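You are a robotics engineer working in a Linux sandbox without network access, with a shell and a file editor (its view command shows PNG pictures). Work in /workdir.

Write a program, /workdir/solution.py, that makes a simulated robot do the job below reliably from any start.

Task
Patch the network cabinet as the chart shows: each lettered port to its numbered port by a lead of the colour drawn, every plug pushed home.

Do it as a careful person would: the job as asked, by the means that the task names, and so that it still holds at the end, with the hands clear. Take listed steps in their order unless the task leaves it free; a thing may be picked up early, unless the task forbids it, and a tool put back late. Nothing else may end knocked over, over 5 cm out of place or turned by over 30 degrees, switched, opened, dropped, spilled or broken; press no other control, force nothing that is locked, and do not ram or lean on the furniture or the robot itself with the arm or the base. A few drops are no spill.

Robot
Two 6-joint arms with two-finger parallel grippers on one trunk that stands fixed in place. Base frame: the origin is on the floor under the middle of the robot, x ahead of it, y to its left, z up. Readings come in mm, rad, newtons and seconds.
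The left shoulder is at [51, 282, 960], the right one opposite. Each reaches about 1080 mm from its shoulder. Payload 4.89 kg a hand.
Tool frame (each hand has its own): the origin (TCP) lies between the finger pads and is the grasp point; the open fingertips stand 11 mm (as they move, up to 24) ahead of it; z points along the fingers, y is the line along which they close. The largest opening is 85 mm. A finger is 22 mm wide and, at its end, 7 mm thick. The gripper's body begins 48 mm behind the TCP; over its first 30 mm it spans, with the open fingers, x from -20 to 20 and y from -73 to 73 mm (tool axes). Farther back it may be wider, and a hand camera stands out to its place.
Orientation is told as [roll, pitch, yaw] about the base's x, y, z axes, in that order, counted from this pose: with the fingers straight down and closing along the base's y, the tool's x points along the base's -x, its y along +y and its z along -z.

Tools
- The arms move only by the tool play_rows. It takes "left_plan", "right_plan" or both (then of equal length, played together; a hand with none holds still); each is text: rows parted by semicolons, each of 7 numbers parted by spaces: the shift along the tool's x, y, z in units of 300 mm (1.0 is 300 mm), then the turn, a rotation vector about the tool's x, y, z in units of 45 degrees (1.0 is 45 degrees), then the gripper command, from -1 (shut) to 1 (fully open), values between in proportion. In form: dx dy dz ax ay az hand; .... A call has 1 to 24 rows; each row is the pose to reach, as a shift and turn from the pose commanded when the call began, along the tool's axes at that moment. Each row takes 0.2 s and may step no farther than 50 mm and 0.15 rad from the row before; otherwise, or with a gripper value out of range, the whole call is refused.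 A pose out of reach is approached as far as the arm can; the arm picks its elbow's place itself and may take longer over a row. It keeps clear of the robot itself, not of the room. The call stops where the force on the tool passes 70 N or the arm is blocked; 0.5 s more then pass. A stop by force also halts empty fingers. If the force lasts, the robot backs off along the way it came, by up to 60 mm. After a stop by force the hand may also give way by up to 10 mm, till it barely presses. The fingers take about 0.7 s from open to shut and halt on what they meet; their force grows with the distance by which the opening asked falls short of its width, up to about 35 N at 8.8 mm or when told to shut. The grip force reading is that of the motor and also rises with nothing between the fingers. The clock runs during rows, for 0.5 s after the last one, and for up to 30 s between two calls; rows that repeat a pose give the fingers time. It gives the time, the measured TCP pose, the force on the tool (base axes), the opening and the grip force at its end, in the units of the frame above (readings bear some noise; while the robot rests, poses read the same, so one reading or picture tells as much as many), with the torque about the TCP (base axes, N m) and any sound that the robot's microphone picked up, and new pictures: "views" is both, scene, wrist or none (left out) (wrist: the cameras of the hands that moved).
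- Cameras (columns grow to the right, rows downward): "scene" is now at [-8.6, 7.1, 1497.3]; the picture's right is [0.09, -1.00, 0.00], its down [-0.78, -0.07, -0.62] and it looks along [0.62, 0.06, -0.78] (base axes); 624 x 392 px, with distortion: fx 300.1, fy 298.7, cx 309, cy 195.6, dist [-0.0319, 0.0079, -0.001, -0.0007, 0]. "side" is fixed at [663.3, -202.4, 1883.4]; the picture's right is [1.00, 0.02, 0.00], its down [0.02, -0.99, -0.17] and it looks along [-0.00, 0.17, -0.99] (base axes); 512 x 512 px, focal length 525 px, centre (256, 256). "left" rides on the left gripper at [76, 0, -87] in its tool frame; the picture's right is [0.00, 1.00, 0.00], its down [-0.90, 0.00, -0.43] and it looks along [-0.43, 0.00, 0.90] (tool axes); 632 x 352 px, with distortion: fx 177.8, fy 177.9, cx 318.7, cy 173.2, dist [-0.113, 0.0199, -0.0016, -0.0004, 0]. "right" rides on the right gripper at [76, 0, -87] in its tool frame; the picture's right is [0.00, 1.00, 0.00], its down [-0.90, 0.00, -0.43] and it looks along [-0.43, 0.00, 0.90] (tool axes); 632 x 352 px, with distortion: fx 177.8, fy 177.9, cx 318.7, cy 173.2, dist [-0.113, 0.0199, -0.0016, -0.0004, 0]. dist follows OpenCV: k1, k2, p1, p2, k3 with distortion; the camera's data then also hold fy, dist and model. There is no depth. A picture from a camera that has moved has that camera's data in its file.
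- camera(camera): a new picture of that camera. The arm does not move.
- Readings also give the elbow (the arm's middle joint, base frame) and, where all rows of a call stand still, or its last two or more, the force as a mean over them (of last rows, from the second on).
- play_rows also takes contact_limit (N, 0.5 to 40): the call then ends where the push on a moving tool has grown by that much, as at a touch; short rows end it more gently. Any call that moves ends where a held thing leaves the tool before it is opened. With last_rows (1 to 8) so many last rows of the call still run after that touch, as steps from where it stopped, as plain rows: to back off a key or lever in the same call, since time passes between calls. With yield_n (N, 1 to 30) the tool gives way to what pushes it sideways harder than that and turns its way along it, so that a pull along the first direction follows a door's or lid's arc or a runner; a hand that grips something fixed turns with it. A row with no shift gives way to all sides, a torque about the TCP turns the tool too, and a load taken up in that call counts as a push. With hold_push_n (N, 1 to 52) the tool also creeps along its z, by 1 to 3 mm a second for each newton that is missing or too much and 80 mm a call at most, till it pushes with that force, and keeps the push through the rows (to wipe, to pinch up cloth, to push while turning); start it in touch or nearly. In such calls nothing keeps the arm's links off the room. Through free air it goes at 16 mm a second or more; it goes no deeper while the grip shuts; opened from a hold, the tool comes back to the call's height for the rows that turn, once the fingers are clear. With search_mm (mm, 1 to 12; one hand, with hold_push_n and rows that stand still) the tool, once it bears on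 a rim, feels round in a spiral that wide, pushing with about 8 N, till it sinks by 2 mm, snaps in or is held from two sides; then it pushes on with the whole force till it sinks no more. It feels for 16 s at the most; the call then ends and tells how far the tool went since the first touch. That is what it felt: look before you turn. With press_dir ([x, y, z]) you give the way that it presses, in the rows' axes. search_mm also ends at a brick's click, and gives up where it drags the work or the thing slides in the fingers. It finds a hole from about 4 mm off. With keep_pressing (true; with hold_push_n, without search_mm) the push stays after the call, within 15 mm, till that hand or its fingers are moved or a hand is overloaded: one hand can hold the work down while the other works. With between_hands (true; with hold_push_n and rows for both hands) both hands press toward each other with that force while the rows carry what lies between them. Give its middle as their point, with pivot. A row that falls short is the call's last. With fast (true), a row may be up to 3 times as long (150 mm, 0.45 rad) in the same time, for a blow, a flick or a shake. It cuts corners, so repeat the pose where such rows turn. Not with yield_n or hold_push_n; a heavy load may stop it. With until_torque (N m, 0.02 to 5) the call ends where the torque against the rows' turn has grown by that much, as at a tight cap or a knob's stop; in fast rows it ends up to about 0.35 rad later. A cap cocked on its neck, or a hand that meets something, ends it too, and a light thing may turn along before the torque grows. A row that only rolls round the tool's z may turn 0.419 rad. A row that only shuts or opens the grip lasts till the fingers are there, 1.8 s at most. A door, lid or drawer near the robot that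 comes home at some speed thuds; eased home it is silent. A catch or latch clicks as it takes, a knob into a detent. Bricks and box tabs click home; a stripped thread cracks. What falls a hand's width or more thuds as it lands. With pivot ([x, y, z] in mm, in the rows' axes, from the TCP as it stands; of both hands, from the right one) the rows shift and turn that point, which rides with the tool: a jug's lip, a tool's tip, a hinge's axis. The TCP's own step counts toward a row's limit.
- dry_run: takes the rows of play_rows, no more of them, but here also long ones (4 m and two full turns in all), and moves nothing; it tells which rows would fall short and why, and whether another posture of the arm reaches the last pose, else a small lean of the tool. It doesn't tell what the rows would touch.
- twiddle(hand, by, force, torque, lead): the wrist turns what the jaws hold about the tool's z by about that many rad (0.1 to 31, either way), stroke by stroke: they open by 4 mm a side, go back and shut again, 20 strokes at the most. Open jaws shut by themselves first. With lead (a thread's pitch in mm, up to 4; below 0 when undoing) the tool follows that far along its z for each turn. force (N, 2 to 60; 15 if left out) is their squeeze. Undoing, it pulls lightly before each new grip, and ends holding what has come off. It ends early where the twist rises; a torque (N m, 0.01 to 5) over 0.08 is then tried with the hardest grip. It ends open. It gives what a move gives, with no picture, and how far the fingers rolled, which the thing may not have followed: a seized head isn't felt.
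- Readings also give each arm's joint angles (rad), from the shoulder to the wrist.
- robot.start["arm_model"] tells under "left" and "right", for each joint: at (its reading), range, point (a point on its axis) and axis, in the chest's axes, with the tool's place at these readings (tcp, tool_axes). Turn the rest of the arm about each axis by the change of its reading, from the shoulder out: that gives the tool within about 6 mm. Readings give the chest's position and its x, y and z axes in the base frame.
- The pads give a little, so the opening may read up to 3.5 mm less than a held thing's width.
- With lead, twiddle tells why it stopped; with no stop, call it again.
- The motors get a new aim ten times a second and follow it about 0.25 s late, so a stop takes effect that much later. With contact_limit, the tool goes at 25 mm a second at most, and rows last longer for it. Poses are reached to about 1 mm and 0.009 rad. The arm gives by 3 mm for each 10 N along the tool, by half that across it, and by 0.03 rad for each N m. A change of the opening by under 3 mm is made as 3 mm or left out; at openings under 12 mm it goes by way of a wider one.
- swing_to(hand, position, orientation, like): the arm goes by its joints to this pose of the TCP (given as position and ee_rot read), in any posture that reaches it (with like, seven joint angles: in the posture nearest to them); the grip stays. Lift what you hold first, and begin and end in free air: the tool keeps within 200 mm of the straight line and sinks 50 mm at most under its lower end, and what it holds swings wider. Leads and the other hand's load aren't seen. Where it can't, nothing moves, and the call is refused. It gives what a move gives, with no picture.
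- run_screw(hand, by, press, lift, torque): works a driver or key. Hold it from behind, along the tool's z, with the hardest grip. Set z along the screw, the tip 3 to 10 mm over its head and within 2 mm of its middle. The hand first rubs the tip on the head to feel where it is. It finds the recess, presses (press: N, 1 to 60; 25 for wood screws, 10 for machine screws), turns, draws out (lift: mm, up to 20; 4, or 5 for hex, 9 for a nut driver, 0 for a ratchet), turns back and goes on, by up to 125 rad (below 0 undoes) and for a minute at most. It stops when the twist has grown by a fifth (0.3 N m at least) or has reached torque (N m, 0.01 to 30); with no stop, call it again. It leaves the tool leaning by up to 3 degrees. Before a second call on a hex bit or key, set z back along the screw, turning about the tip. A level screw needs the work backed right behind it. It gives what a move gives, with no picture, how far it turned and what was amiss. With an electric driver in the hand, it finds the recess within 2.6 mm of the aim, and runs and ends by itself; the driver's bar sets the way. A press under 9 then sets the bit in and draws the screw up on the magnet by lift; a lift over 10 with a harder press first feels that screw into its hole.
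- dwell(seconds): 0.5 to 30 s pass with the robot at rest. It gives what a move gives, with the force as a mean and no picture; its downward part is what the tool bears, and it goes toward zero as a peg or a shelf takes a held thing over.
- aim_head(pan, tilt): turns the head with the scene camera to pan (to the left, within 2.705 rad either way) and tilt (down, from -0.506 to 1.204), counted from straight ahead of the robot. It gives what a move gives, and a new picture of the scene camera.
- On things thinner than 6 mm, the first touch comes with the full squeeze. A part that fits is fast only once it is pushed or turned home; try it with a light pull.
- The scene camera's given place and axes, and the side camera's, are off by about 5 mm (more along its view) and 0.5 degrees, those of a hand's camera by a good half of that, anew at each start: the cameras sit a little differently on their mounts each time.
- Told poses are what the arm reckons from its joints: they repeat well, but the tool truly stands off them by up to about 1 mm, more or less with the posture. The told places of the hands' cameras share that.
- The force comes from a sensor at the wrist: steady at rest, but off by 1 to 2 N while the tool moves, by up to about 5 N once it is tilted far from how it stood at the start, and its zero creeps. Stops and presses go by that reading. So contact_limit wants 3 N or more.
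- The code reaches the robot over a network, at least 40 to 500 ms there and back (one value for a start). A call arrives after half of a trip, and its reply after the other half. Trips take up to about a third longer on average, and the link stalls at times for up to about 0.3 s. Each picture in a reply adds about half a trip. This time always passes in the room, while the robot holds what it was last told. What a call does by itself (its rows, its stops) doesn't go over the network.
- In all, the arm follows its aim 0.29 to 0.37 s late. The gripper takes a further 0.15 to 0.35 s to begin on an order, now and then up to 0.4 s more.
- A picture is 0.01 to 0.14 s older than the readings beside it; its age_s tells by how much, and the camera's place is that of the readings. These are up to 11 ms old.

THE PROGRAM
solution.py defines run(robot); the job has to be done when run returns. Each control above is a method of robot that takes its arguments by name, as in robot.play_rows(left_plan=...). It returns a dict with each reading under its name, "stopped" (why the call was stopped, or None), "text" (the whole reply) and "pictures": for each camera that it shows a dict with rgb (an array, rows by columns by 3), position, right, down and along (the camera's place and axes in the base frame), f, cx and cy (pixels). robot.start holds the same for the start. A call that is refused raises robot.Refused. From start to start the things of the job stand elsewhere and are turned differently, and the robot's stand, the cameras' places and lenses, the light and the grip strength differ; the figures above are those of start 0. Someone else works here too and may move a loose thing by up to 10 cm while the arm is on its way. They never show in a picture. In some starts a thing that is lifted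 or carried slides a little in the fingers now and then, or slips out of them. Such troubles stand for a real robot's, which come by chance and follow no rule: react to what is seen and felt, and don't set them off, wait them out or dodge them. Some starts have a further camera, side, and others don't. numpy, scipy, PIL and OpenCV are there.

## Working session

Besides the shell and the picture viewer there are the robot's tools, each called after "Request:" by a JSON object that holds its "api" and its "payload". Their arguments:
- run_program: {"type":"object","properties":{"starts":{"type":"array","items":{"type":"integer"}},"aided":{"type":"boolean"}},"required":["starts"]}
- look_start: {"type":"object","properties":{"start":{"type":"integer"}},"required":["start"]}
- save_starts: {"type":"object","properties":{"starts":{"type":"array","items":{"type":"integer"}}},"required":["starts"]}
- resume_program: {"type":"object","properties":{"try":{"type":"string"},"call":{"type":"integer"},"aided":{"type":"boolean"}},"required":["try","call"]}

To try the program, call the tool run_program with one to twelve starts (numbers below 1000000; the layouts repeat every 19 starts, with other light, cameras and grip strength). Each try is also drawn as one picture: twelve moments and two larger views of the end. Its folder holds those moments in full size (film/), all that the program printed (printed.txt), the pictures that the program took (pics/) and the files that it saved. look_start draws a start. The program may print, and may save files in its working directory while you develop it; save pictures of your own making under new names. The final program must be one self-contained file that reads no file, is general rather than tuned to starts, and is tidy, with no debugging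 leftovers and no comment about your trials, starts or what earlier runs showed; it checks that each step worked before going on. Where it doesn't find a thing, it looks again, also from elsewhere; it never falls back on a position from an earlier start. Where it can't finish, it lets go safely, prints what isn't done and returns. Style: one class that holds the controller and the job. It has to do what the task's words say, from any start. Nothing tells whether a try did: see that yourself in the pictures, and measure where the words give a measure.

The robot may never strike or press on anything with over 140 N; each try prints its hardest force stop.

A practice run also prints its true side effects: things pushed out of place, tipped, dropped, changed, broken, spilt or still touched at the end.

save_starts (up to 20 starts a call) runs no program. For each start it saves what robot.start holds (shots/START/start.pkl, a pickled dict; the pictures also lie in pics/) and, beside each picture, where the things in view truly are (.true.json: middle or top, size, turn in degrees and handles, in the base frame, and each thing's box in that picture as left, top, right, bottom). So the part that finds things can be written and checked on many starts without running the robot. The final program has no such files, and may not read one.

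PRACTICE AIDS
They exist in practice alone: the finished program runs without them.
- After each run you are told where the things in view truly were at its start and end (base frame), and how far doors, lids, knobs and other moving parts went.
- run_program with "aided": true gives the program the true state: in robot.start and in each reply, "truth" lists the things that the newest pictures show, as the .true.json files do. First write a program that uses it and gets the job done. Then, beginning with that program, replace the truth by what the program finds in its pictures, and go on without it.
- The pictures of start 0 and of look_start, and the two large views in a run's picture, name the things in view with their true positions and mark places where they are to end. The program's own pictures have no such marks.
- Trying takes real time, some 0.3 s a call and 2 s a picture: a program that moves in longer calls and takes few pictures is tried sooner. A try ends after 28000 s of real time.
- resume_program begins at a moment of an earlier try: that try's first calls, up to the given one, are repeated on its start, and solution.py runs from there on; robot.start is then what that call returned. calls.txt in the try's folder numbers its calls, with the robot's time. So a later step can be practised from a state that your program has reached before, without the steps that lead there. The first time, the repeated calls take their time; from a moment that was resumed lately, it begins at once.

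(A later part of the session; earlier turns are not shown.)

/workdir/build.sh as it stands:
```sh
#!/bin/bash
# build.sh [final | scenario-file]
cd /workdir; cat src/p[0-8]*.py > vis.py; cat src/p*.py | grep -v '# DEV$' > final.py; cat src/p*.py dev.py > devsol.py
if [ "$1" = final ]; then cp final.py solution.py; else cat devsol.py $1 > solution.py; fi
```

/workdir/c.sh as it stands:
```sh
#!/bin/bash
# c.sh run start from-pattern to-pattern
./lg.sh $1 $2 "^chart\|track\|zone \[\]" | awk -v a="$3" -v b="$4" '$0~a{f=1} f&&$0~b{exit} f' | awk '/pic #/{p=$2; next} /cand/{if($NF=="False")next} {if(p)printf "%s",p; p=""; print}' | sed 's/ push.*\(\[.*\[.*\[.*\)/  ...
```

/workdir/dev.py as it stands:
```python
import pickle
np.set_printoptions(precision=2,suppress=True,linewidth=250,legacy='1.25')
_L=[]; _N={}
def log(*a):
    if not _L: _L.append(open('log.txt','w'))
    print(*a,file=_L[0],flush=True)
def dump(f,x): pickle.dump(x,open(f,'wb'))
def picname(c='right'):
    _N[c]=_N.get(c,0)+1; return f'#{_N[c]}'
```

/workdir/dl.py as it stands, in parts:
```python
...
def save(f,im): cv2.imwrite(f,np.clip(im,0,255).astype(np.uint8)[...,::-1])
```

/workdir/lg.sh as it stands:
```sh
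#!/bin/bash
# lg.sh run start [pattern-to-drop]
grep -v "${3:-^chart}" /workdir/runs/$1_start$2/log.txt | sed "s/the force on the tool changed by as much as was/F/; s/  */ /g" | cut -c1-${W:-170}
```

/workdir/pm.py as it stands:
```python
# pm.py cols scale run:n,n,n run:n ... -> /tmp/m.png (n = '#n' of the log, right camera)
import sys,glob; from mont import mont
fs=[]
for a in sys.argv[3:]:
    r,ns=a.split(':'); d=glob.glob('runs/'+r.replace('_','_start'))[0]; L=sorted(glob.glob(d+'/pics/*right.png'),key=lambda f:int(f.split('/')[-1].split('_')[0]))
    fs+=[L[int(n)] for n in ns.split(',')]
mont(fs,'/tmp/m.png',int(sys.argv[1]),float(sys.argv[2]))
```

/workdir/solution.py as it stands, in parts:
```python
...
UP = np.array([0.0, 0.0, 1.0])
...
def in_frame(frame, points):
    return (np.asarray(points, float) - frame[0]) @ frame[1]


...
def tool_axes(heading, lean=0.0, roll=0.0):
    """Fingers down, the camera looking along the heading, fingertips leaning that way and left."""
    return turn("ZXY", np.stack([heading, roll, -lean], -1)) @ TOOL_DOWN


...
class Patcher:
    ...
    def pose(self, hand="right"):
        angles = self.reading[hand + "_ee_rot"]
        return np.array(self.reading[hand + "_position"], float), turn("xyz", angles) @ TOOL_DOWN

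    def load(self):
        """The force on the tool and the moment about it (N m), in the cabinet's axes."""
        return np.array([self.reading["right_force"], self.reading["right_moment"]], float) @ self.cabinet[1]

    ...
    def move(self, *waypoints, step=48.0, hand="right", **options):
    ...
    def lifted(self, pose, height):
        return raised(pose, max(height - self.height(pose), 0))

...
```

View /tmp/m.png

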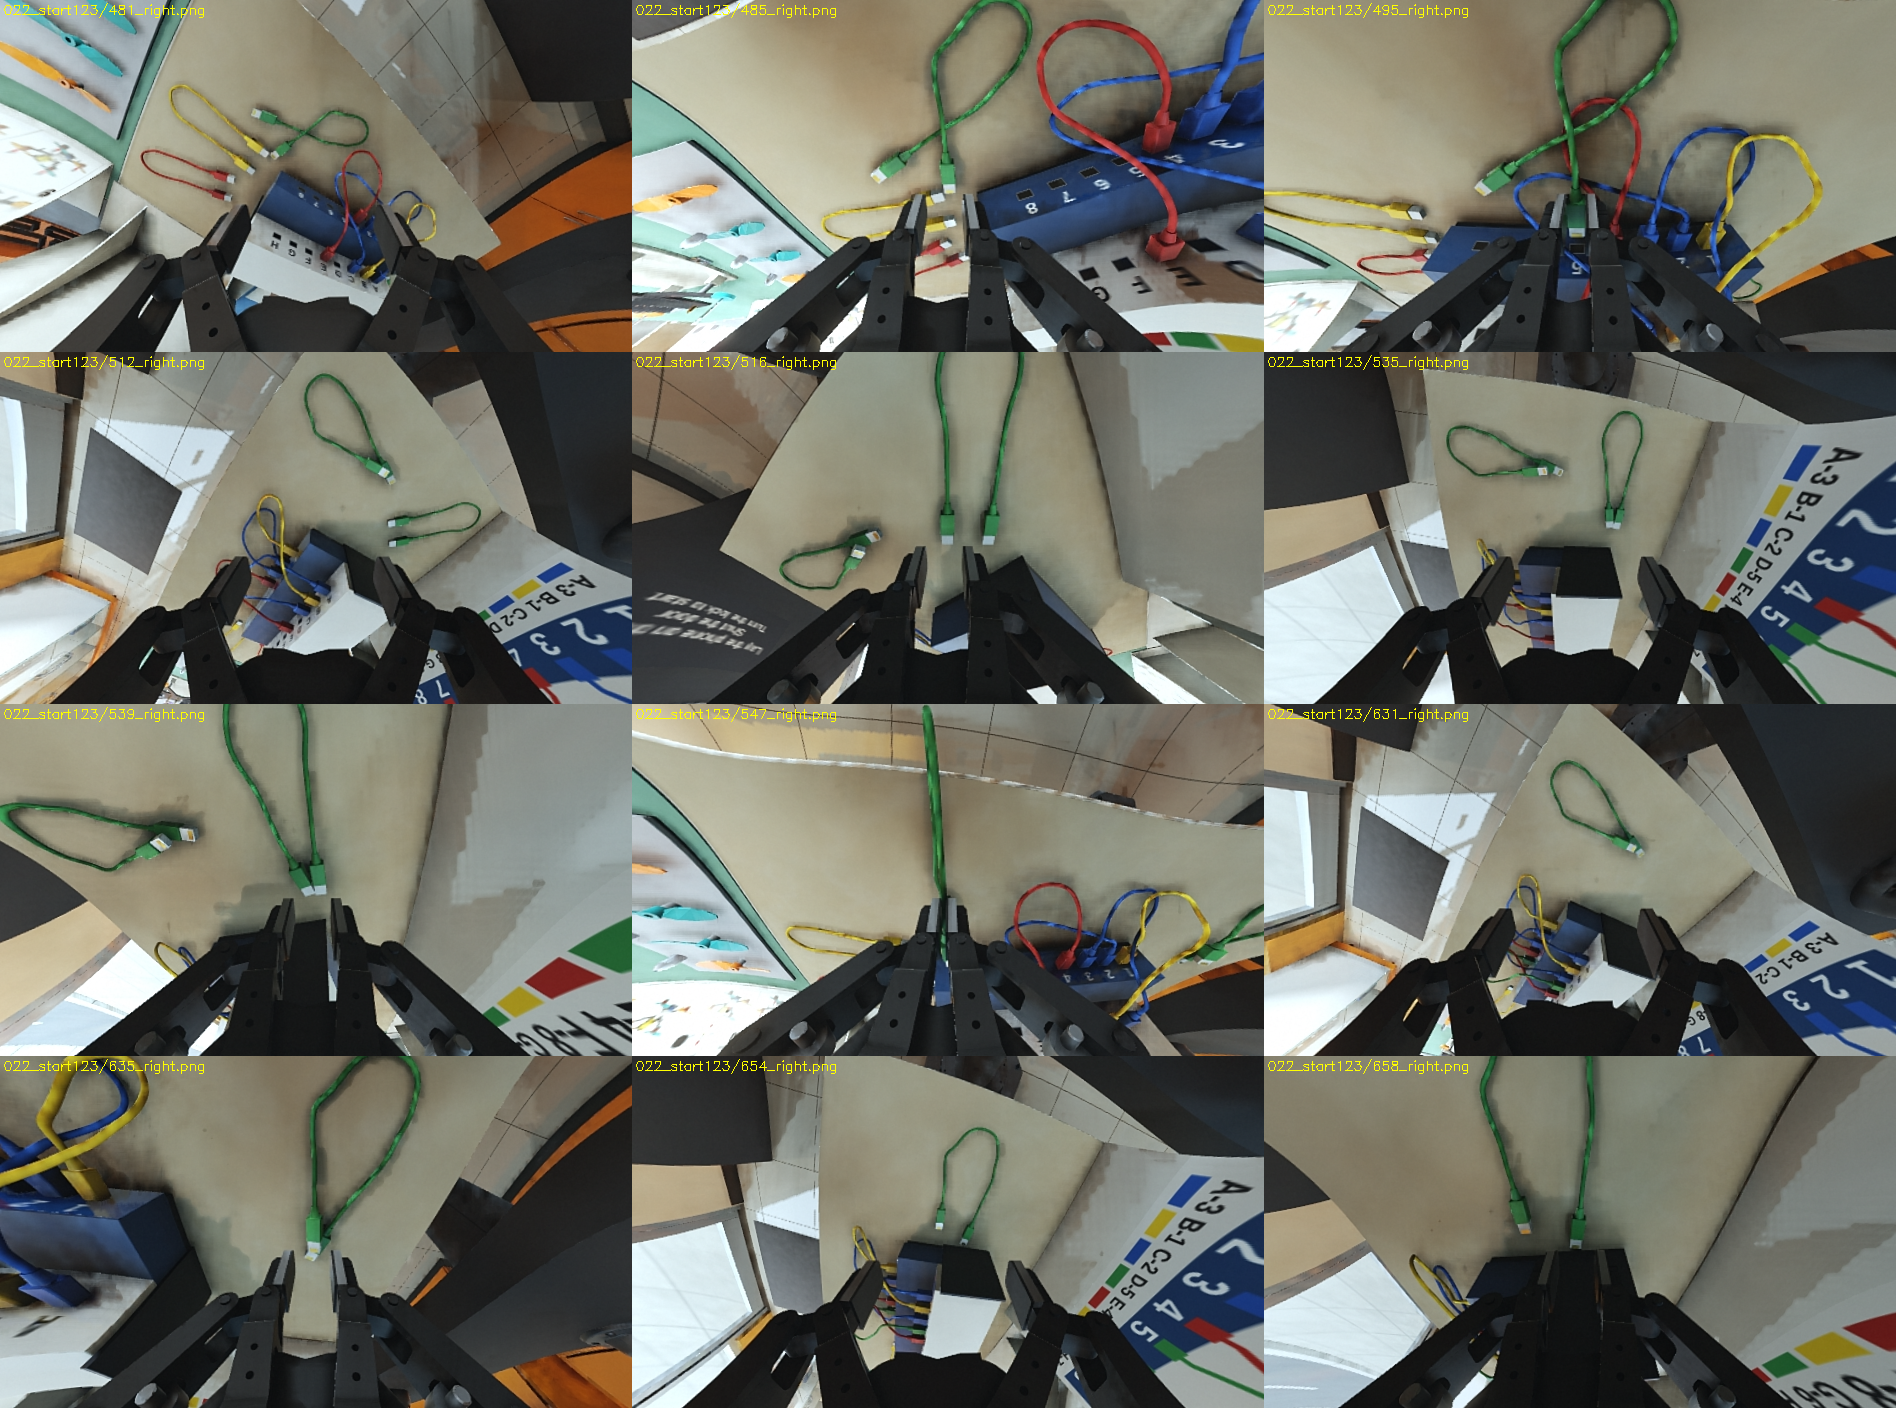

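```bash
cd /workdir && ./c.sh 022 130 'LOWER 7' 'zzz' | fold -w 250; echo;  ./c.sh 022 130 'LOWER 5' 'LOWER 0' | fold -w 250; echo; ./c.sh 022 117 'LOWER 0' 'LOWER 3' | fold -w 250;  ./c.sh 022 122 'LOWER 3' 'LOWER 4' | fold -w 250; grep -h "cand" runs/022_start123/log.txt | awk '{print}' | cut -c1-80 | tail -12
```

```text
LOWER 7 yellow -1 1278.1;#98 cand [-121 -298] 0.97 side -1 (True, 0, 0.01) True; cand [-78 -298] 0.99 side 1 (True, 0.05, 0.01) True;#100 fit [-121.5 -297.9 6.8] [-0 1.58] roll -0.01; grip 14 along -4 skew 0 [-3.9 0 21.5] 0.15 True short 0.4 crowd 0;
#101 inhand [-0.26 -0.39] tilt 0.028 0.62; landed -45 114 -0.29 1 0; push [13.1 0.2 -0 ] [-12 1 -1] [0.02 0 ] True;
UPPER 13 1373;#102 mates [([-44, -221], -0.47, 0.94, -3.6, 5)];#104 fit [-44.3 -219.5 6.6] [-0 -0.46] roll 0.02; grip 14 along -4 skew 0 [-4.3 0 21.7] 0.15 True short 0.7 crowd 0;#105 inhand [1.01 -0.22] tilt 0.025 0.63; push [12.3 0.3 -0.3] [-14 -0 
-0] [0.02 0.01] True; !! stop F at [41 -43 198]; hooked; !! stop F at [41 -41 171]; hooked; !! stop F at [41 -56 191]; hooked; !! stop F at [40 -27 184]; hooked;#109check [0, 2, 4, 0, 0, 0, 0, 0, 0, 0, 0, 0, 0, 0, 1, 0] [[], [], [], []];


LOWER 5 green -1 658.2;#56 cand [90 204] 0.83 side 1 (True, 0.1, 0.01) True; cand [103 252] 0.74 side -1 (True, 0, 0.01) True;#58 fit [104.4 250.2 8.4] [-0.04 -0.12] roll 0.11; grip 12.1 along -4 skew 0 [-4 0 21.6] 0.15 True short 0.5 crowd 0; stage 
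-1 [-50 270] 0;#59 mate -43 -96; tip 2 0;
LOWER 5 green -1 745.7;#62 cand [-39 290] 0.86 side -1 (True, 0, 0.08) True; cand [-111 265] 0.71 side 1 (True, 0, 0.04) True;#64 fit [-37.2 291.3 6.6] [0.02 -0.9 ] roll 0.03; !! stop F at [-42 297 26]; grip 14 along -4 skew 0 [-3.7 0 21.4] 0.15 True
 short 0.3 crowd 0;#65 inhand [0.64 -1.02] tilt 0.003 0.81; landed -59 97 -0.29 1 0; push [12 0.3 0.1] [-9 -1 -1] [0.03 -0 ] True;
UPPER 14 840.6;#66 mates [([-59, -142], -0.64, 0.88, -2.2, 5)];#68 fit [-57.2 -141.8 5.7] [-0.01 -0.55] roll 0.03; grip 14 along -4 skew 0 [-3.9 0 21.5] 0.15 True short 0.4 crowd 0;#69 inhand [-0.04 -1.08] tilt 0.107 0.75; push [11.9 -0.1 -0 ] [-9 0 
1] [0 0] True; !! stop F at [40 -73 175]; hooked;


LOWER 0 yellow 1 336.4;#33 cand [-166 -115] 0.87 side -1 (True, 0, 0.01) True; cand [-122 -123] 0.84 side 1 (True, 0, 0.02) True;#35 fit [-123.3 -121 6.5] [0 1.4] roll -0.03; grip 14 along -4 skew 0 [-3.9 0 21.1] 0.15 True short 0.1 crowd 0; heard th
ud;#36 inhand [0.4 0.63] tilt 0.005 0.23; landed -39 129 0.17 1 0; push [11.7 -0.5 -0.2] [-9 0 -0] [0 0] True;
UPPER 9 423.8;#37 mates [([-37, 233], 0.34, 0.63, -2.5, 10)];#39 fit [-37 233.3 5.9] [0 0.35] roll -0.03; grip 14 along -4 skew 0 [-3.5 0 20.9] 0.16 True short -0 crowd 0;#40 inhand [0.08 0.09] tilt 0.012 0.34; push [11.3 -0.2 -0.2] [-10 -1 -1] [0.02
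 0 ] True;

LOWER 3 red -1 39.4;#12 cand [-85 97] 0.94 side 1 (True, 0, 0.02) True; cand [-44 113] 0.97 side -1 (True, 0.28, 0.06) True;#14 fit [-42.6 113.1 6.4] [-0.01 -1.22] roll 0; grip 14.5 along -4 skew 0 [-3.3 0 24.3] 0.33 True short -0 crowd 0; heard thud
;#15 inhand [0.84 -0.29] tilt -0.002 0.31; landed -53 118 -0.07 0.99 0; push [11.4 0.5 -0.3] [-12 0 -0] [0 0] True;
UPPER 12 131.4;#16 mates [([-53, -104], -0.42, 1, -1.9, 2)];#18 fit [-52.7 -104.6 6.8] [-0.01 -0.44] roll 0.01; grip 13.9 along -4 skew 0 [-3.6 0 21.1] 0.15 True short -0 crowd 0;#19 inhand [-0.53 -0.05] tilt 0.734 0.61; push [11.5 0.2 0.1] [-9 0 -1]
 [-0 -0] True;
  cand [-86. -88.] 0.53 side -1.0 (True, 0.0, 0.04) True
  cand [ 26. 294.] 0.73 side 1.0 (True, 0.0, 0.18) True
  cand [113. 189.] 0.84 side -1.0 (True, 0.03, 0.06) True
  cand [ 60. 215.] 0.5 side 1.0 (True, 0.0, 0.0) True
  cand [  29. -216.] 0.96 side 1.0 (False, 1.19, 0.06) True
  cand [ -13. -210.] 0.81 side -1.0 (False, 0.86, 0.0) True
  cand [  77. -239.] 0.98 side -1.0 (False, 2.1, 0.0) True
  cand [ 120. -229.] 1.0 side 1.0 None True
  cand [-31. 233.] 0.91 side 1.0 (True, 0.0, 0.01) True
  cand [ 25. 242.] 0.8 side -1.0 (True, 0.0, 0.03) True
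  cand [129. 206.] 0.95 side -1.0 (True, 0.0, 0.03) True
  cand [ 62. 202.] 0.76 side 1.0 (True, 0.0, 0.01) True
```

View /workdir/runs/022_start130/film.png

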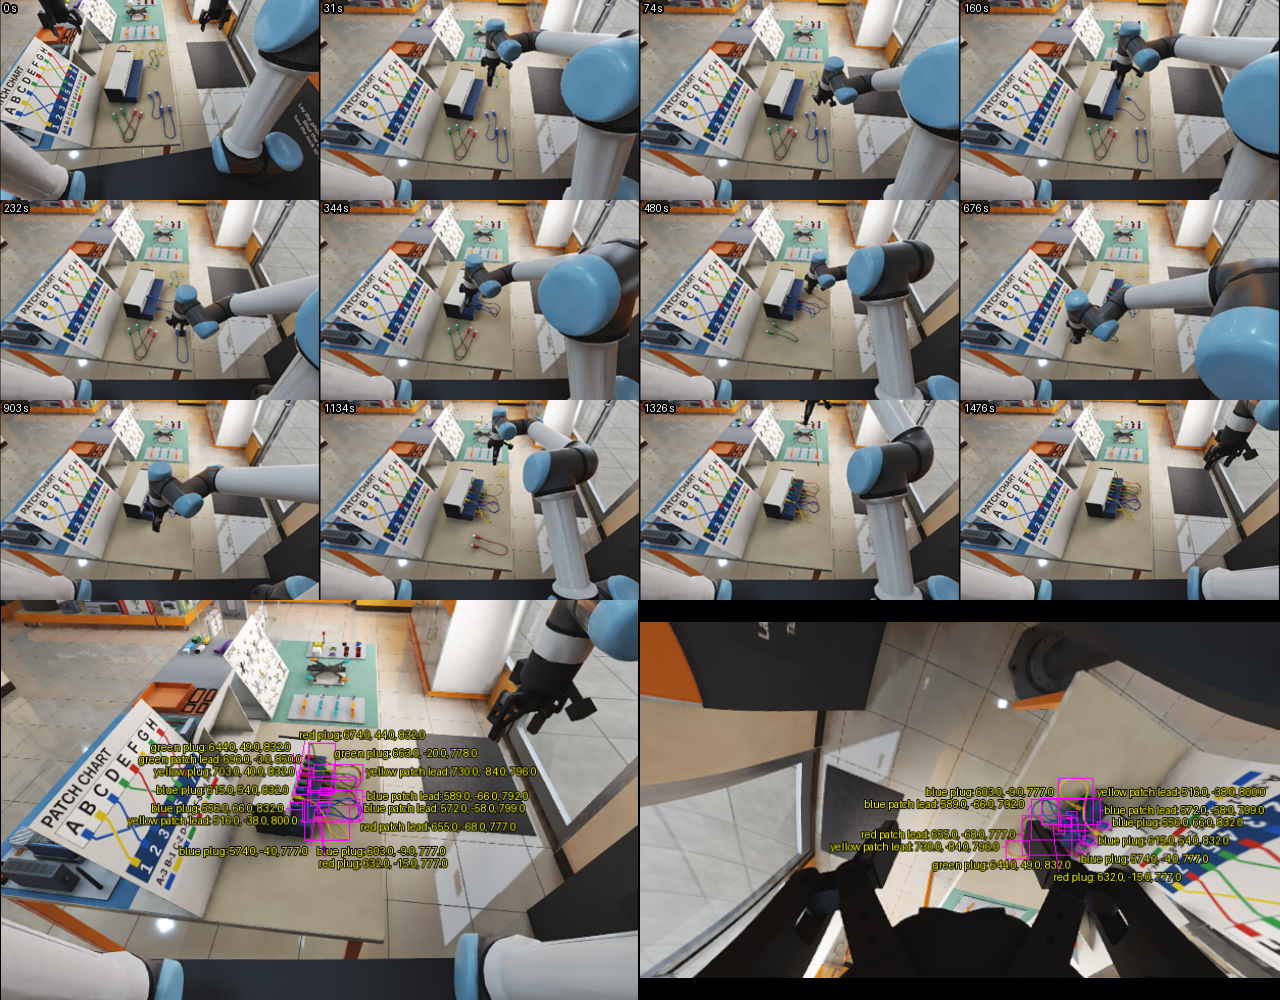

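```bash
cd /workdir && python3 pm.py 3 1 022_130:69,70,102,104,105,106,107,108,109; tail -32 runs/022_start130/log.txt | cut -c1-250; tail -50 runs/022_start130/calls.txt | cut -c1-200; grep -c hooked runs/02[02]_start*/log.txt
```

```text
  pic #99 [-200. -306.  112.]
  pic #100 [-120. -306.   86.]
  fit [-121.5 -297.9    6.8] [-0.    1.58] roll -0.01
  grip 14.0 along -4 skew 0.0 [-3.9  0.  21.5] 0.15 True short 0.4 crowd 0.0
  pic #101 [ -54. -105.   55.]
  inhand [-0.26 -0.39] tilt 0.028 0.62
  landed -45 114 -0.29 1.0 0.0
  push -2:0 1:-0 3:4 6:4 7:10 7:11 9:11 9:16 9:17 11:11 13:12 [13.1  0.2 -0. ] [-12.   1.  -1.] [0.02 0.  ] True
UPPER 13 1373.0
  pic #102 [ -62. -175.  183.]
  track 0 of 1 plugs 13 [0. 0.]
  mates [([-44.0, -221.0], -0.47, 0.94, -3.6, 5)]
  pic #103 [ -87. -288.  111.]
  pic #104 [ -52. -216.   86.]
  fit [ -44.3 -219.5    6.6] [-0.   -0.46] roll 0.02
  grip 14.0 along -4 skew 0.0 [-4.3  0.  21.7] 0.15 True short 0.7 crowd 0.0
  pic #105 [ 11. -45. 112.]
  inhand [ 1.01 -0.22] tilt 0.025 0.63
  push -2:-1 1:2 3:5 6:5 7:9 8:12 8:15 8:15 9:14 11:11 10:14 12:14 [12.3  0.3 -0.3] [-14.  -0.  -0.] [0.02 0.01] True
  !! stop the force on the tool changed by as much as was  at [ 41. -43. 198.] off [ -2.  -0. -37.] 1431.4
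  hooked
  !! stop the force on the tool changed by as much as was  at [ 41. -41. 171.] off [ -4.   0. -64.] 1438.3
  hooked
  !! stop the force on the tool changed by as much as was  at [ 41. -56. 191.] off [-14.   2. -44.] 1445.4
  hooked
  !! stop the force on the tool changed by as much as was  at [ 40. -27. 184.] off [  6.  -4. -51.] 1453.2
  hooked
  pic #106 [-65.  -3. 175.]
  pic #107 [-72. -19. 163.]
  pic #108 [-58.  -1. 158.]
  pic #109 [-72.  17. 161.]
check [0, 2, 4, 0, 0, 0, 0, 0, 0, 0, 0, 0, 0, 0, 1, 0] [[], [], [], []]
567 1376.4 s camera
568 1380.4 s play_rows
569 1380.5 s camera
570 1384.8 s play_rows
571 1384.9 s camera
572 1387.8 s play_rows
573 1390.0 s play_rows
574 1391.4 s play_rows
575 1397.2 s play_rows
576 1407.4 s play_rows
577 1407.6 s camera
578 1409.3 s play_rows
579 1410.9 s play_rows
580 1412.1 s play_rows
581 1413.3 s play_rows
582 1414.5 s play_rows
583 1415.6 s play_rows
584 1416.6 s play_rows
585 1417.6 s play_rows
586 1418.6 s play_rows
587 1419.6 s play_rows
588 1420.7 s play_rows
589 1421.7 s play_rows
590 1422.7 s play_rows
591 1423.9 s play_rows
592 1424.9 s play_rows
593 1426.6 s play_rows
594 1428.0 s play_rows
595 1431.4 s play_rows
596 1434.4 s play_rows
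597 1436.0 s play_rows
598 1438.3 s play_rows
599 1440.2 s play_rows
600 1441.8 s play_rows
601 1445.4 s play_rows
602 1448.1 s play_rows
603 1449.9 s play_rows
604 1453.2 s play_rows
605 1455.7 s play_rows
606 1457.3 s play_rows
607 1461.7 s play_rows
608 1465.4 s play_rows
609 1465.6 s camera
610 1467.5 s play_rows
611 1467.6 s camera
612 1469.3 s play_rows
613 1469.5 s camera
614 1471.2 s play_rows
615 1471.4 s camera
616 1475.5 s play_rows
runs/020_start100/log.txt:0
runs/020_start101/log.txt:0
runs/020_start102/log.txt:0
runs/020_start104/log.txt:0
runs/020_start107/log.txt:0
runs/020_start108/log.txt:0
runs/020_start111/log.txt:0
runs/020_start112/log.txt:0
runs/020_start114/log.txt:0
runs/020_start95/log.txt:0
runs/020_start96/log.txt:0
runs/020_start97/log.txt:0
runs/022_start115/log.txt:0
runs/022_start117/log.txt:0
runs/022_start118/log.txt:0
runs/022_start122/log.txt:0
runs/022_start123/log.txt:0
runs/022_start124/log.txt:0
runs/022_start125/log.txt:0
runs/022_start128/log.txt:0
runs/022_start129/log.txt:0
runs/022_start130/log.txt:5
runs/022_start132/log.txt:0
runs/022_start133/log.txt:0
```

View /tmp/m.png

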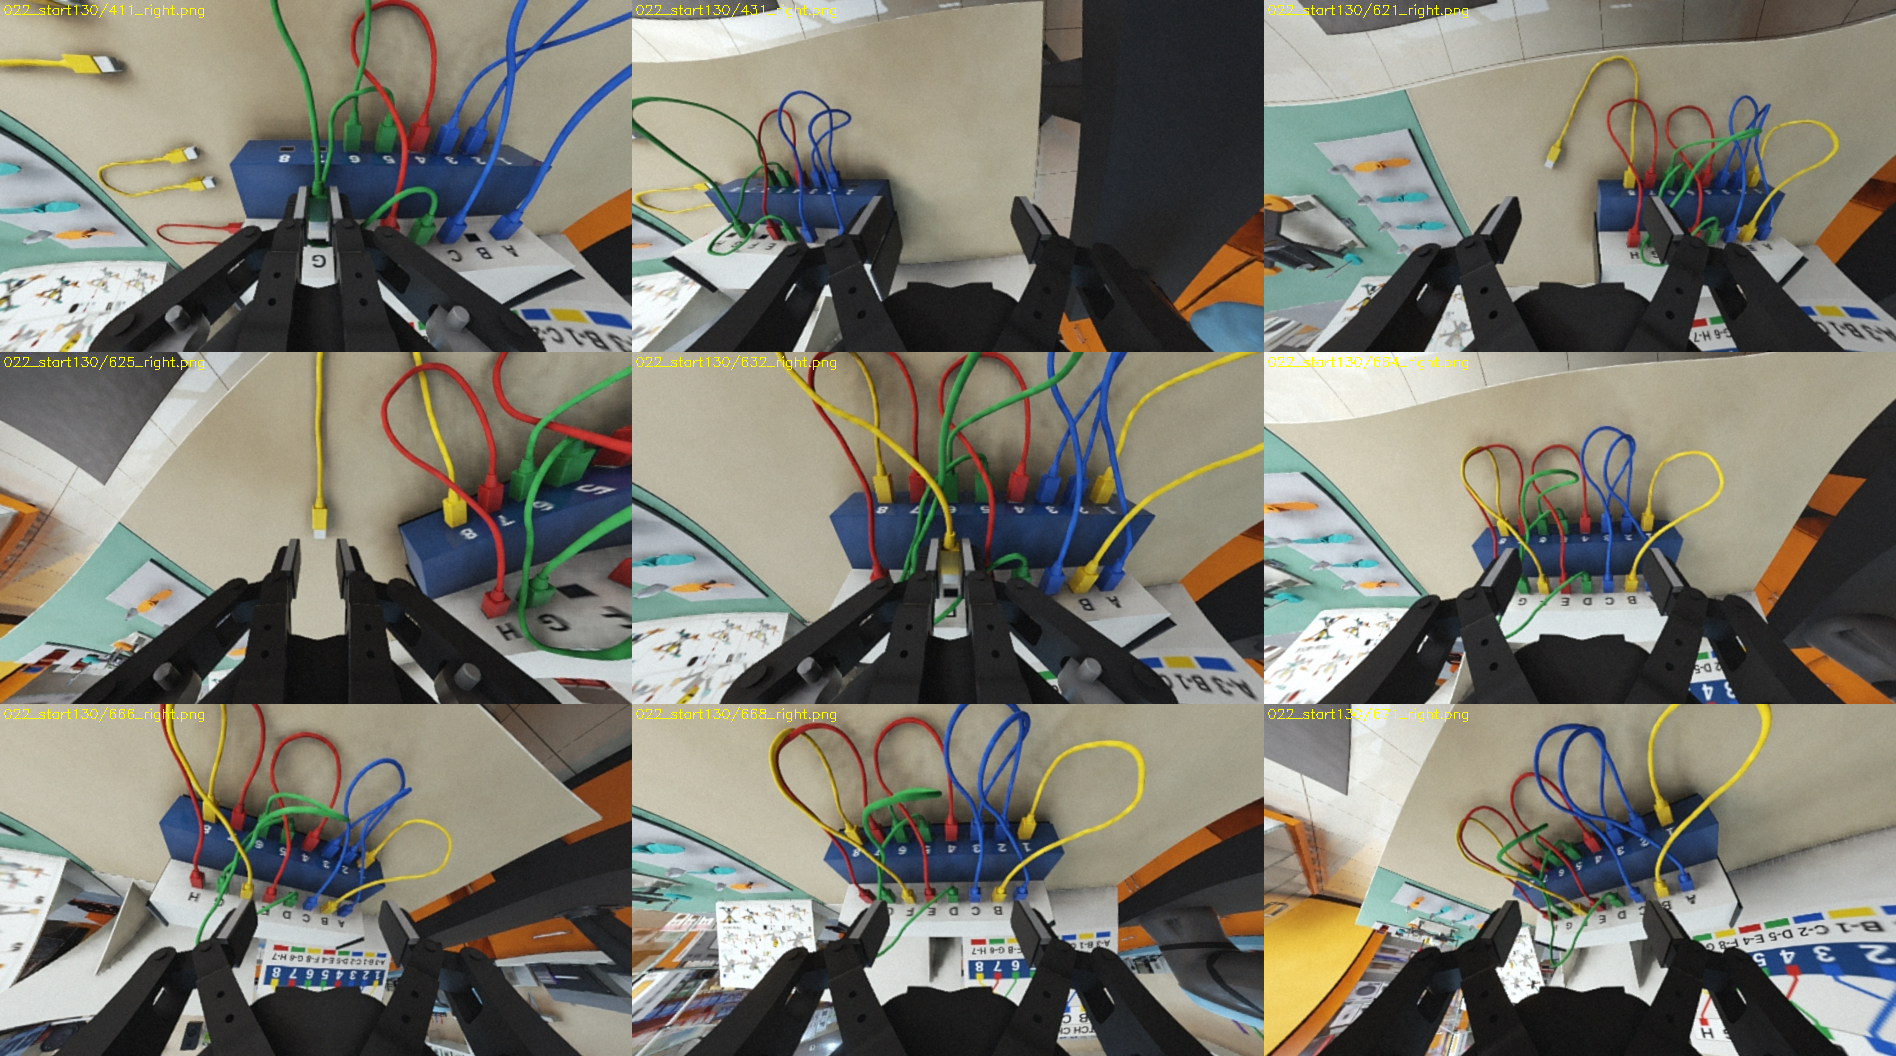

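```bash
cd /workdir && python3 pm.py 3 1 022_130:53,54,55,65,66,67,68,69,70; ./c.sh 022 130 'LOWER 4' 'LOWER 5' | fold -w 250; sed -n '/UPPER 14/,/LOWER 0/p' runs/022_start130/log.txt | cut -c1-200
```

```text
LOWER 4 green -1 513.2;#46 cand [-45 -175] 0.95 side 1 (True, 0, 0.01) True; cand [-85 -160] 0.75 side -1 (True, 0, 0) True;#48 fit [-85 -158.7 5.9] [-0.02 1.24] roll -0; grip 14 along -4 skew 0 [-4.4 0 21.8] 0.15 True short 0.7 crowd 0;#49 inhand [0
.34 -0.17] tilt -0.003 0.43; landed -32 110 -0.29 0.97 0; push [12.4 0.2 -0.3] [-10 1 -1] [0.01 0 ] True;
UPPER 11 604.1;#50 mates [([-30, -124], -0.64, 0.83, -5, 9)];#52 fit [-29.5 -124.1 6.4] [0 -0.6] roll 0.05; grip 14 along -4 skew 0 [-3.7 0 23.1] 0.26 True short 0.5 crowd 0;#53 inhand [1.2 0.01] tilt -0.001 0.42; push [10.9 0.3 -0.1] [-9 -0 1] [0.01
 0.02] True;
UPPER 14 840.6
  pic #66 [ -62. -115.  183.]
  track 4 of 7 plugs 6 [0.59 0.47]
  mates [([-59.0, -142.0], -0.64, 0.88, -2.2, 5)]
  pic #67 [-114. -201.  111.]
  pic #68 [ -67. -137.   86.]
  fit [ -57.2 -141.8    5.7] [-0.01 -0.55] roll 0.03
  grip 14.0 along -4 skew 0.0 [-3.9  0.  21.5] 0.15 True short 0.4 crowd 0.0
  pic #69 [ 11. -75. 110.]
  inhand [-0.04 -1.08] tilt 0.107 0.75
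  push -2:-0 1:0 3:3 6:3 7:8 8:10 10:9 12:9 [11.9 -0.1 -0. ] [-9.  0.  1.] [0. 0.] True
  !! stop the force on the tool changed by as much as was  at [ 40. -73. 175.] off [ -2.  -2. -60.] 890.4
  hooked
LOWER 0 yellow 1 898.8
```

View /tmp/m.png

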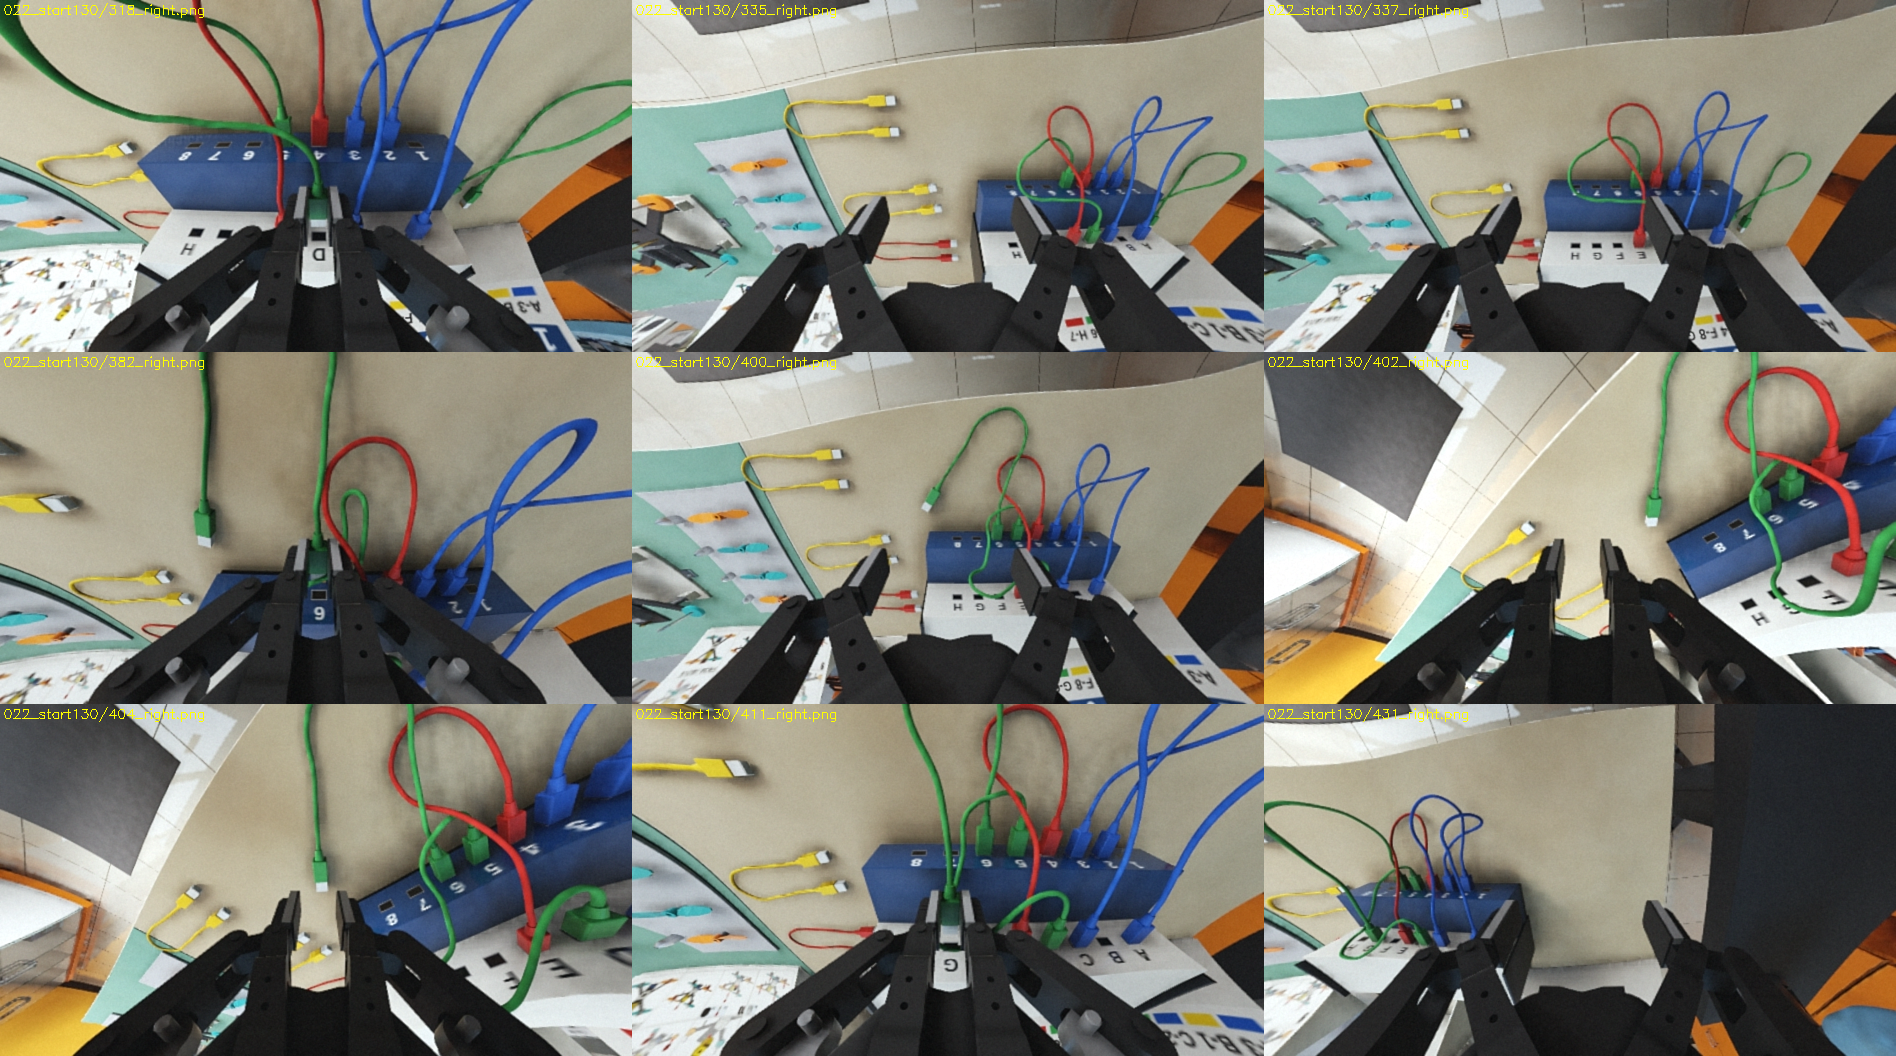

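```bash
cd /workdir && ls scen*; cat $(ls -t scen* | head -1); ls runs/021*; ls runs/022_start130 runs/022_start130/pics | head -20; cat runs/021*/log.txt | cut -c1-200 | head -30
```

```text
scen_drag.py
scen_far.py
scen_pin.py
scen_torque.py

class T(Patcher):
    def plug_in(self, port):
        *err, about = self.errs.pop(0)
        log('ERR', port, err, about)
        self.held = nudged(nudged(self.held, [about, 0, 0, 0, *err]), [-about, 0, 0])
        return super().plug_in(port)


def run(robot):
    j = T(robot)
    chart = j.learn_chart()
    j.locate_cabinet([make_view(robot.start["pictures"][n]) for n in ("scene", "right", "left")])
    robot.aim_head(pan=0.0, tilt=0.85)
    j.survey([colour for _, _, colour in chart])
    j.sites = [plug.pose for plug in j.loose]
    j.links = plan_links(chart, [(plug.colour, j.local(plug)) for plug in j.loose])
    j.errs = [[0.13, 0, 25], [0, 0.08, 25], [-0.13, 0, 25], [0, -0.1, -4], [0.14, 0, -4], [-0.14, 0, -4]] + [[0, 0, 0]] * 20
    for l in j.links[:3]: j.patch(l)
    j.withdraw()
calls.txt
film
film.png
pics
printed.txt
solution.py
runs/022_start130:
cab.pkl
calls.txt
film
film.png
log.txt
pics
printed.txt
solution.py

runs/022_start130/pics:
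000_left.json
000_left.png
000_right.json
000_right.png
000_scene.json
000_scene.png
000_side.json
000_side.png
002_scene.jsoncat: 'runs/021*/log.txt': No such file or directory
```

```bash
cd /workdir && python3 - <<'E'
import pickle
cab,m=pickle.load(open('runs/022_start130/cab.pkl','rb'))
open('scen_hook.py','w').write(f'''

def setup(robot):
    j = Patcher(robot)
    j.cabinet = (np.array({cab[0].tolist()}), np.array({cab[1].tolist()}))
    j.mount = np.array({m.tolist()})
    j.opening["right"] = robot.start["right_gripper_width"]
    return j

def shots(j, tag):
    j.robot.camera(camera="left"); j.robot.camera(camera="right")
    print(tag, in_frame(j.cabinet, j.pose()[0]).round(), j.load().round(2).ravel(), j.reading["right_gripper_width"], bool(j.reading["stopped"]))

def run(robot):
    j = setup(robot)
    j.move((np.array([560., 230., 1250.]), tool_axes(-0.9, 0.3)), (np.array([590., 150., 960.]), tool_axes(-0.8, 0.6)), hand="left")
    start = j.aim["right"]
    shots(j, 'start')
    for h in (165, 180, 195, 210):
        j.move(j.lifted(start, h), contact_limit=8); shots(j, h)
        if j.reading["stopped"]: break
    j.move(start); shots(j, 'back')
    p = (start[0] - 50 * j.cabinet[1][:, 0], start[1])
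    j.move(p, contact_limit=8); shots(j, 'out50')
    p = (start[0] - 100 * j.cabinet[1][:, 0] + 20 * UP, start[1])
    j.move(p, contact_limit=8); shots(j, 'out100')
    j.move(j.lifted(p, 235), contact_limit=8); shots(j, 'up')
''')
E
cp solution.py /tmp/sol_v7dev.py; ./build.sh scen_hook.py
```

```text
(no output)
```

Request:
{"api": "resume_program", "payload": {"try": "022_start130", "call": 594}}

```text
start 130: the program ran to its end; ended at 1453 s after 27 calls; force stops 0; side effects: none; picture: runs/023_start130/film.png
truly, at the start (base frame, mm): blue patch lead middle [320.0, -117.0, 745.0]; blue plug middle [419.0, -141.0, 748.0], turned -91.0 degrees; blue plug middle [419.0, -97.0, 748.0], turned -91.0 degrees; yellow patch lead middle [996.0, -188.0, 745.0]; yellow plug middle [895.0, -188.0, 748.0], turned 78.0 degrees; yellow plug middle [905.0, -145.0, 748.0], turned 78.0 degrees; blue patch lead middle [440.0, -72.0, 745.0]; blue plug middle [543.0, -90.0, 748.0], turned -72.0 degrees; blue plug middle [530.0, -48.0, 748.0], turned -72.0 degrees; green patch lead middle [873.0, -118.0, 745.0]; green plug middle [768.0, -120.0, 748.0], turned 58.0 degrees; green plug middle [792.0, -83.0, 748.0], turned 58.0 degrees; red patch lead middle [327.0, 80.0, 746.0]; red plug middle [404.0, 23.0, 748.0], turned -112.0 degrees; red plug middle [428.0, 54.0, 748.0], turned -111.0 degrees; yellow patch lead middle [976.0, -19.0, 745.0]
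truly, at the end (base frame, mm): blue patch lead middle [554.0, -49.0, 799.0]; blue plug middle [545.0, 75.0, 832.0], turned -11.0 degrees; blue plug middle [588.0, -1.0, 777.0], turned -15.0 degrees; yellow patch lead middle [712.0, -84.0, 795.0]; yellow plug middle [734.0, -36.0, 777.0], turned -14.0 degrees; yellow plug middle [691.0, 41.0, 832.0], turned -13.0 degrees; blue patch lead middle [570.0, -58.0, 792.0]; blue plug middle [604.0, 61.0, 832.0], turned -11.0 degrees; blue plug middle [560.0, 5.0, 777.0], turned -12.0 degrees; green patch lead middle [682.0, 5.0, 847.0]; green plug middle [647.0, -16.0, 778.0], turned -11.0 degrees; green plug middle [633.0, 54.0, 833.0], turned -11.0 degrees; red patch lead middle [637.0, -63.0, 777.0]; red plug middle [661.0, 48.0, 832.0], turned -15.0 degrees; red plug middle [617.0, -9.0, 777.0], turned -16.0 degrees; yellow patch lead middle [499.0, -26.0, 800.0]
start [ 42. -45. 150.] [-1.63 -0.48 -1.3   0.03 -0.16  0.04] 24.2 False
165 [ 42. -45. 164.] [-2.38  0.06 -2.9   0.07 -0.11  0.07] 24.2 False
180 [ 42. -45. 180.] [-1.33 -0.   -1.1   0.03 -0.1   0.02] 23.8 False
195 [ 42. -44. 194.] [-3.08  1.33 -3.7   0.13 -0.11  0.01] 23.8 False
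210 [ 41. -43. 201.] [-4.2   2.61 -6.1   0.19 -0.09  0.03] 23.8 True
back [ 44. -47. 152.] [-1.22 -0.49  0.3   0.03 -0.19  0.04] 24.2 False
out50 [ -6. -46. 151.] [-1.17 -0.69 -0.5   0.09 -0.18  0.04] 23.8 False
out100 [-58. -45. 171.] [-0.83 -0.4  -0.3   0.04 -0.16  0.04] 24.2 False
up [-58. -45. 236.] [-1.04  0.06 -0.9  -0.05 -0.15  0.02] 24.2 False
```

```bash
cd /workdir; ./build.sh final; ls runs/023_start130/pics | grep png | tr '\n' ' '; python3 - <<'E'
from PIL import Image
import glob
fs=sorted(glob.glob('runs/023_start130/pics/*_left.png'))
print(fs)
sel=fs[-9:]
W=Image.new('RGB',(632*3,352*3))
for i,f in enumerate(sel):
    im=Image.open(f); im=im.crop((158,20,474,196)).resize((632,352),Image.LANCZOS) if 0 else im
    W.paste(im,(632*(i%3),352*(i//3)))
W.save('/tmp/m.png')
E
```

```text
653_left.png 654_right.png 656_left.png 657_right.png 659_left.png 660_right.png 662_left.png 663_right.png 665_left.png 666_right.png 668_left.png 669_right.png 671_left.png 672_right.png 674_left.png 675_right.png 677_left.png 678_right.png ['runs/023_start130/pics/653_left.png', 'runs/023_start130/pics/656_left.png', 'runs/023_start130/pics/659_left.png', 'runs/023_start130/pics/662_left.png', 'runs/023_start130/pics/665_left.png', 'runs/023_start130/pics/668_left.png', 'runs/023_start130/pics/671_left.png', 'runs/023_start130/pics/674_left.png', 'runs/023_start130/pics/677_left.png']
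```

View /tmp/m.png

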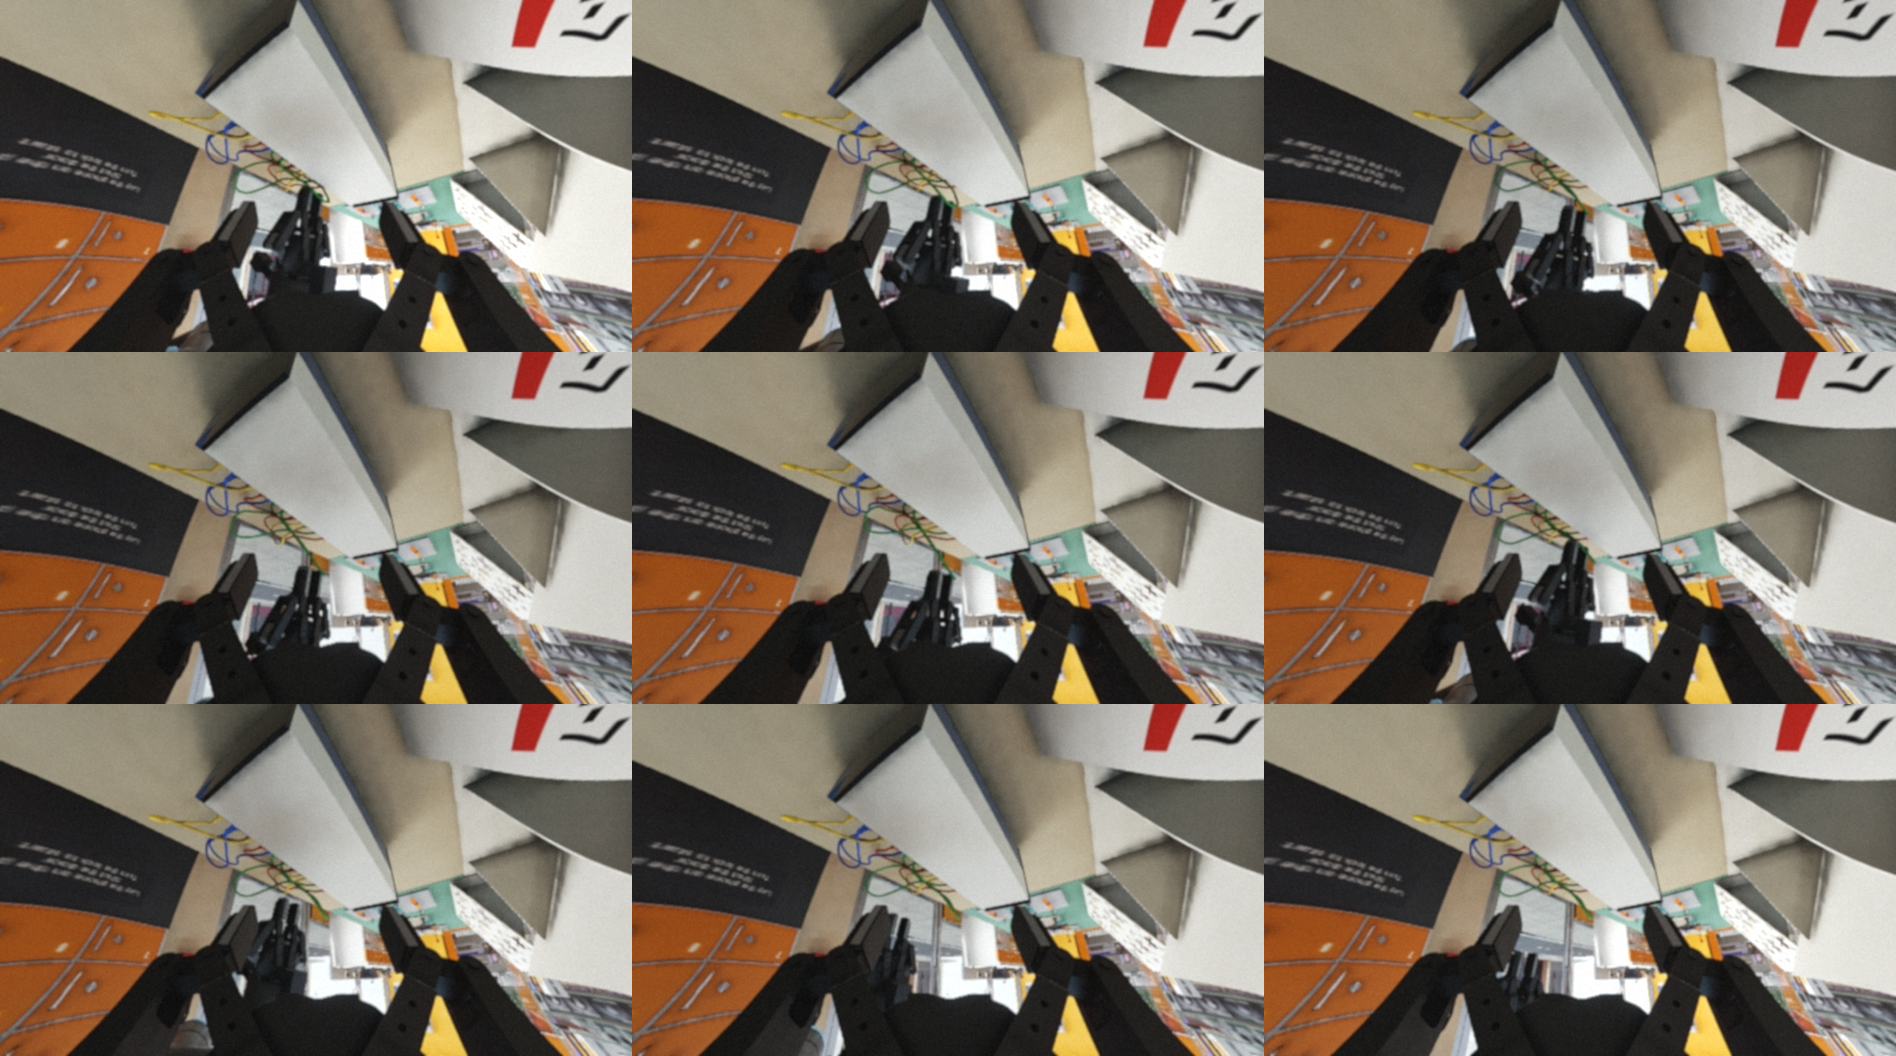

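```bash
cd /workdir && python3 - <<'E'
from PIL import Image
import glob
fs=sorted(glob.glob('runs/023_start130/pics/*_left.png')); gs=sorted(glob.glob('runs/023_start130/pics/*_right.png'))
W=Image.new('RGB',(480*4,480*2))
for i,k in enumerate((0,3,4,6)):
    W.paste(Image.open(fs[k]).crop((240,140,360,260)).rotate(180).resize((480,480),Image.LANCZOS),(480*i,0))
    W.paste(Image.open(gs[k]).crop((240,150,400,310)).resize((480,480),Image.LANCZOS),(480*i,480))
W.save('/tmp/m.png')
E
```

```text
(no output)
```

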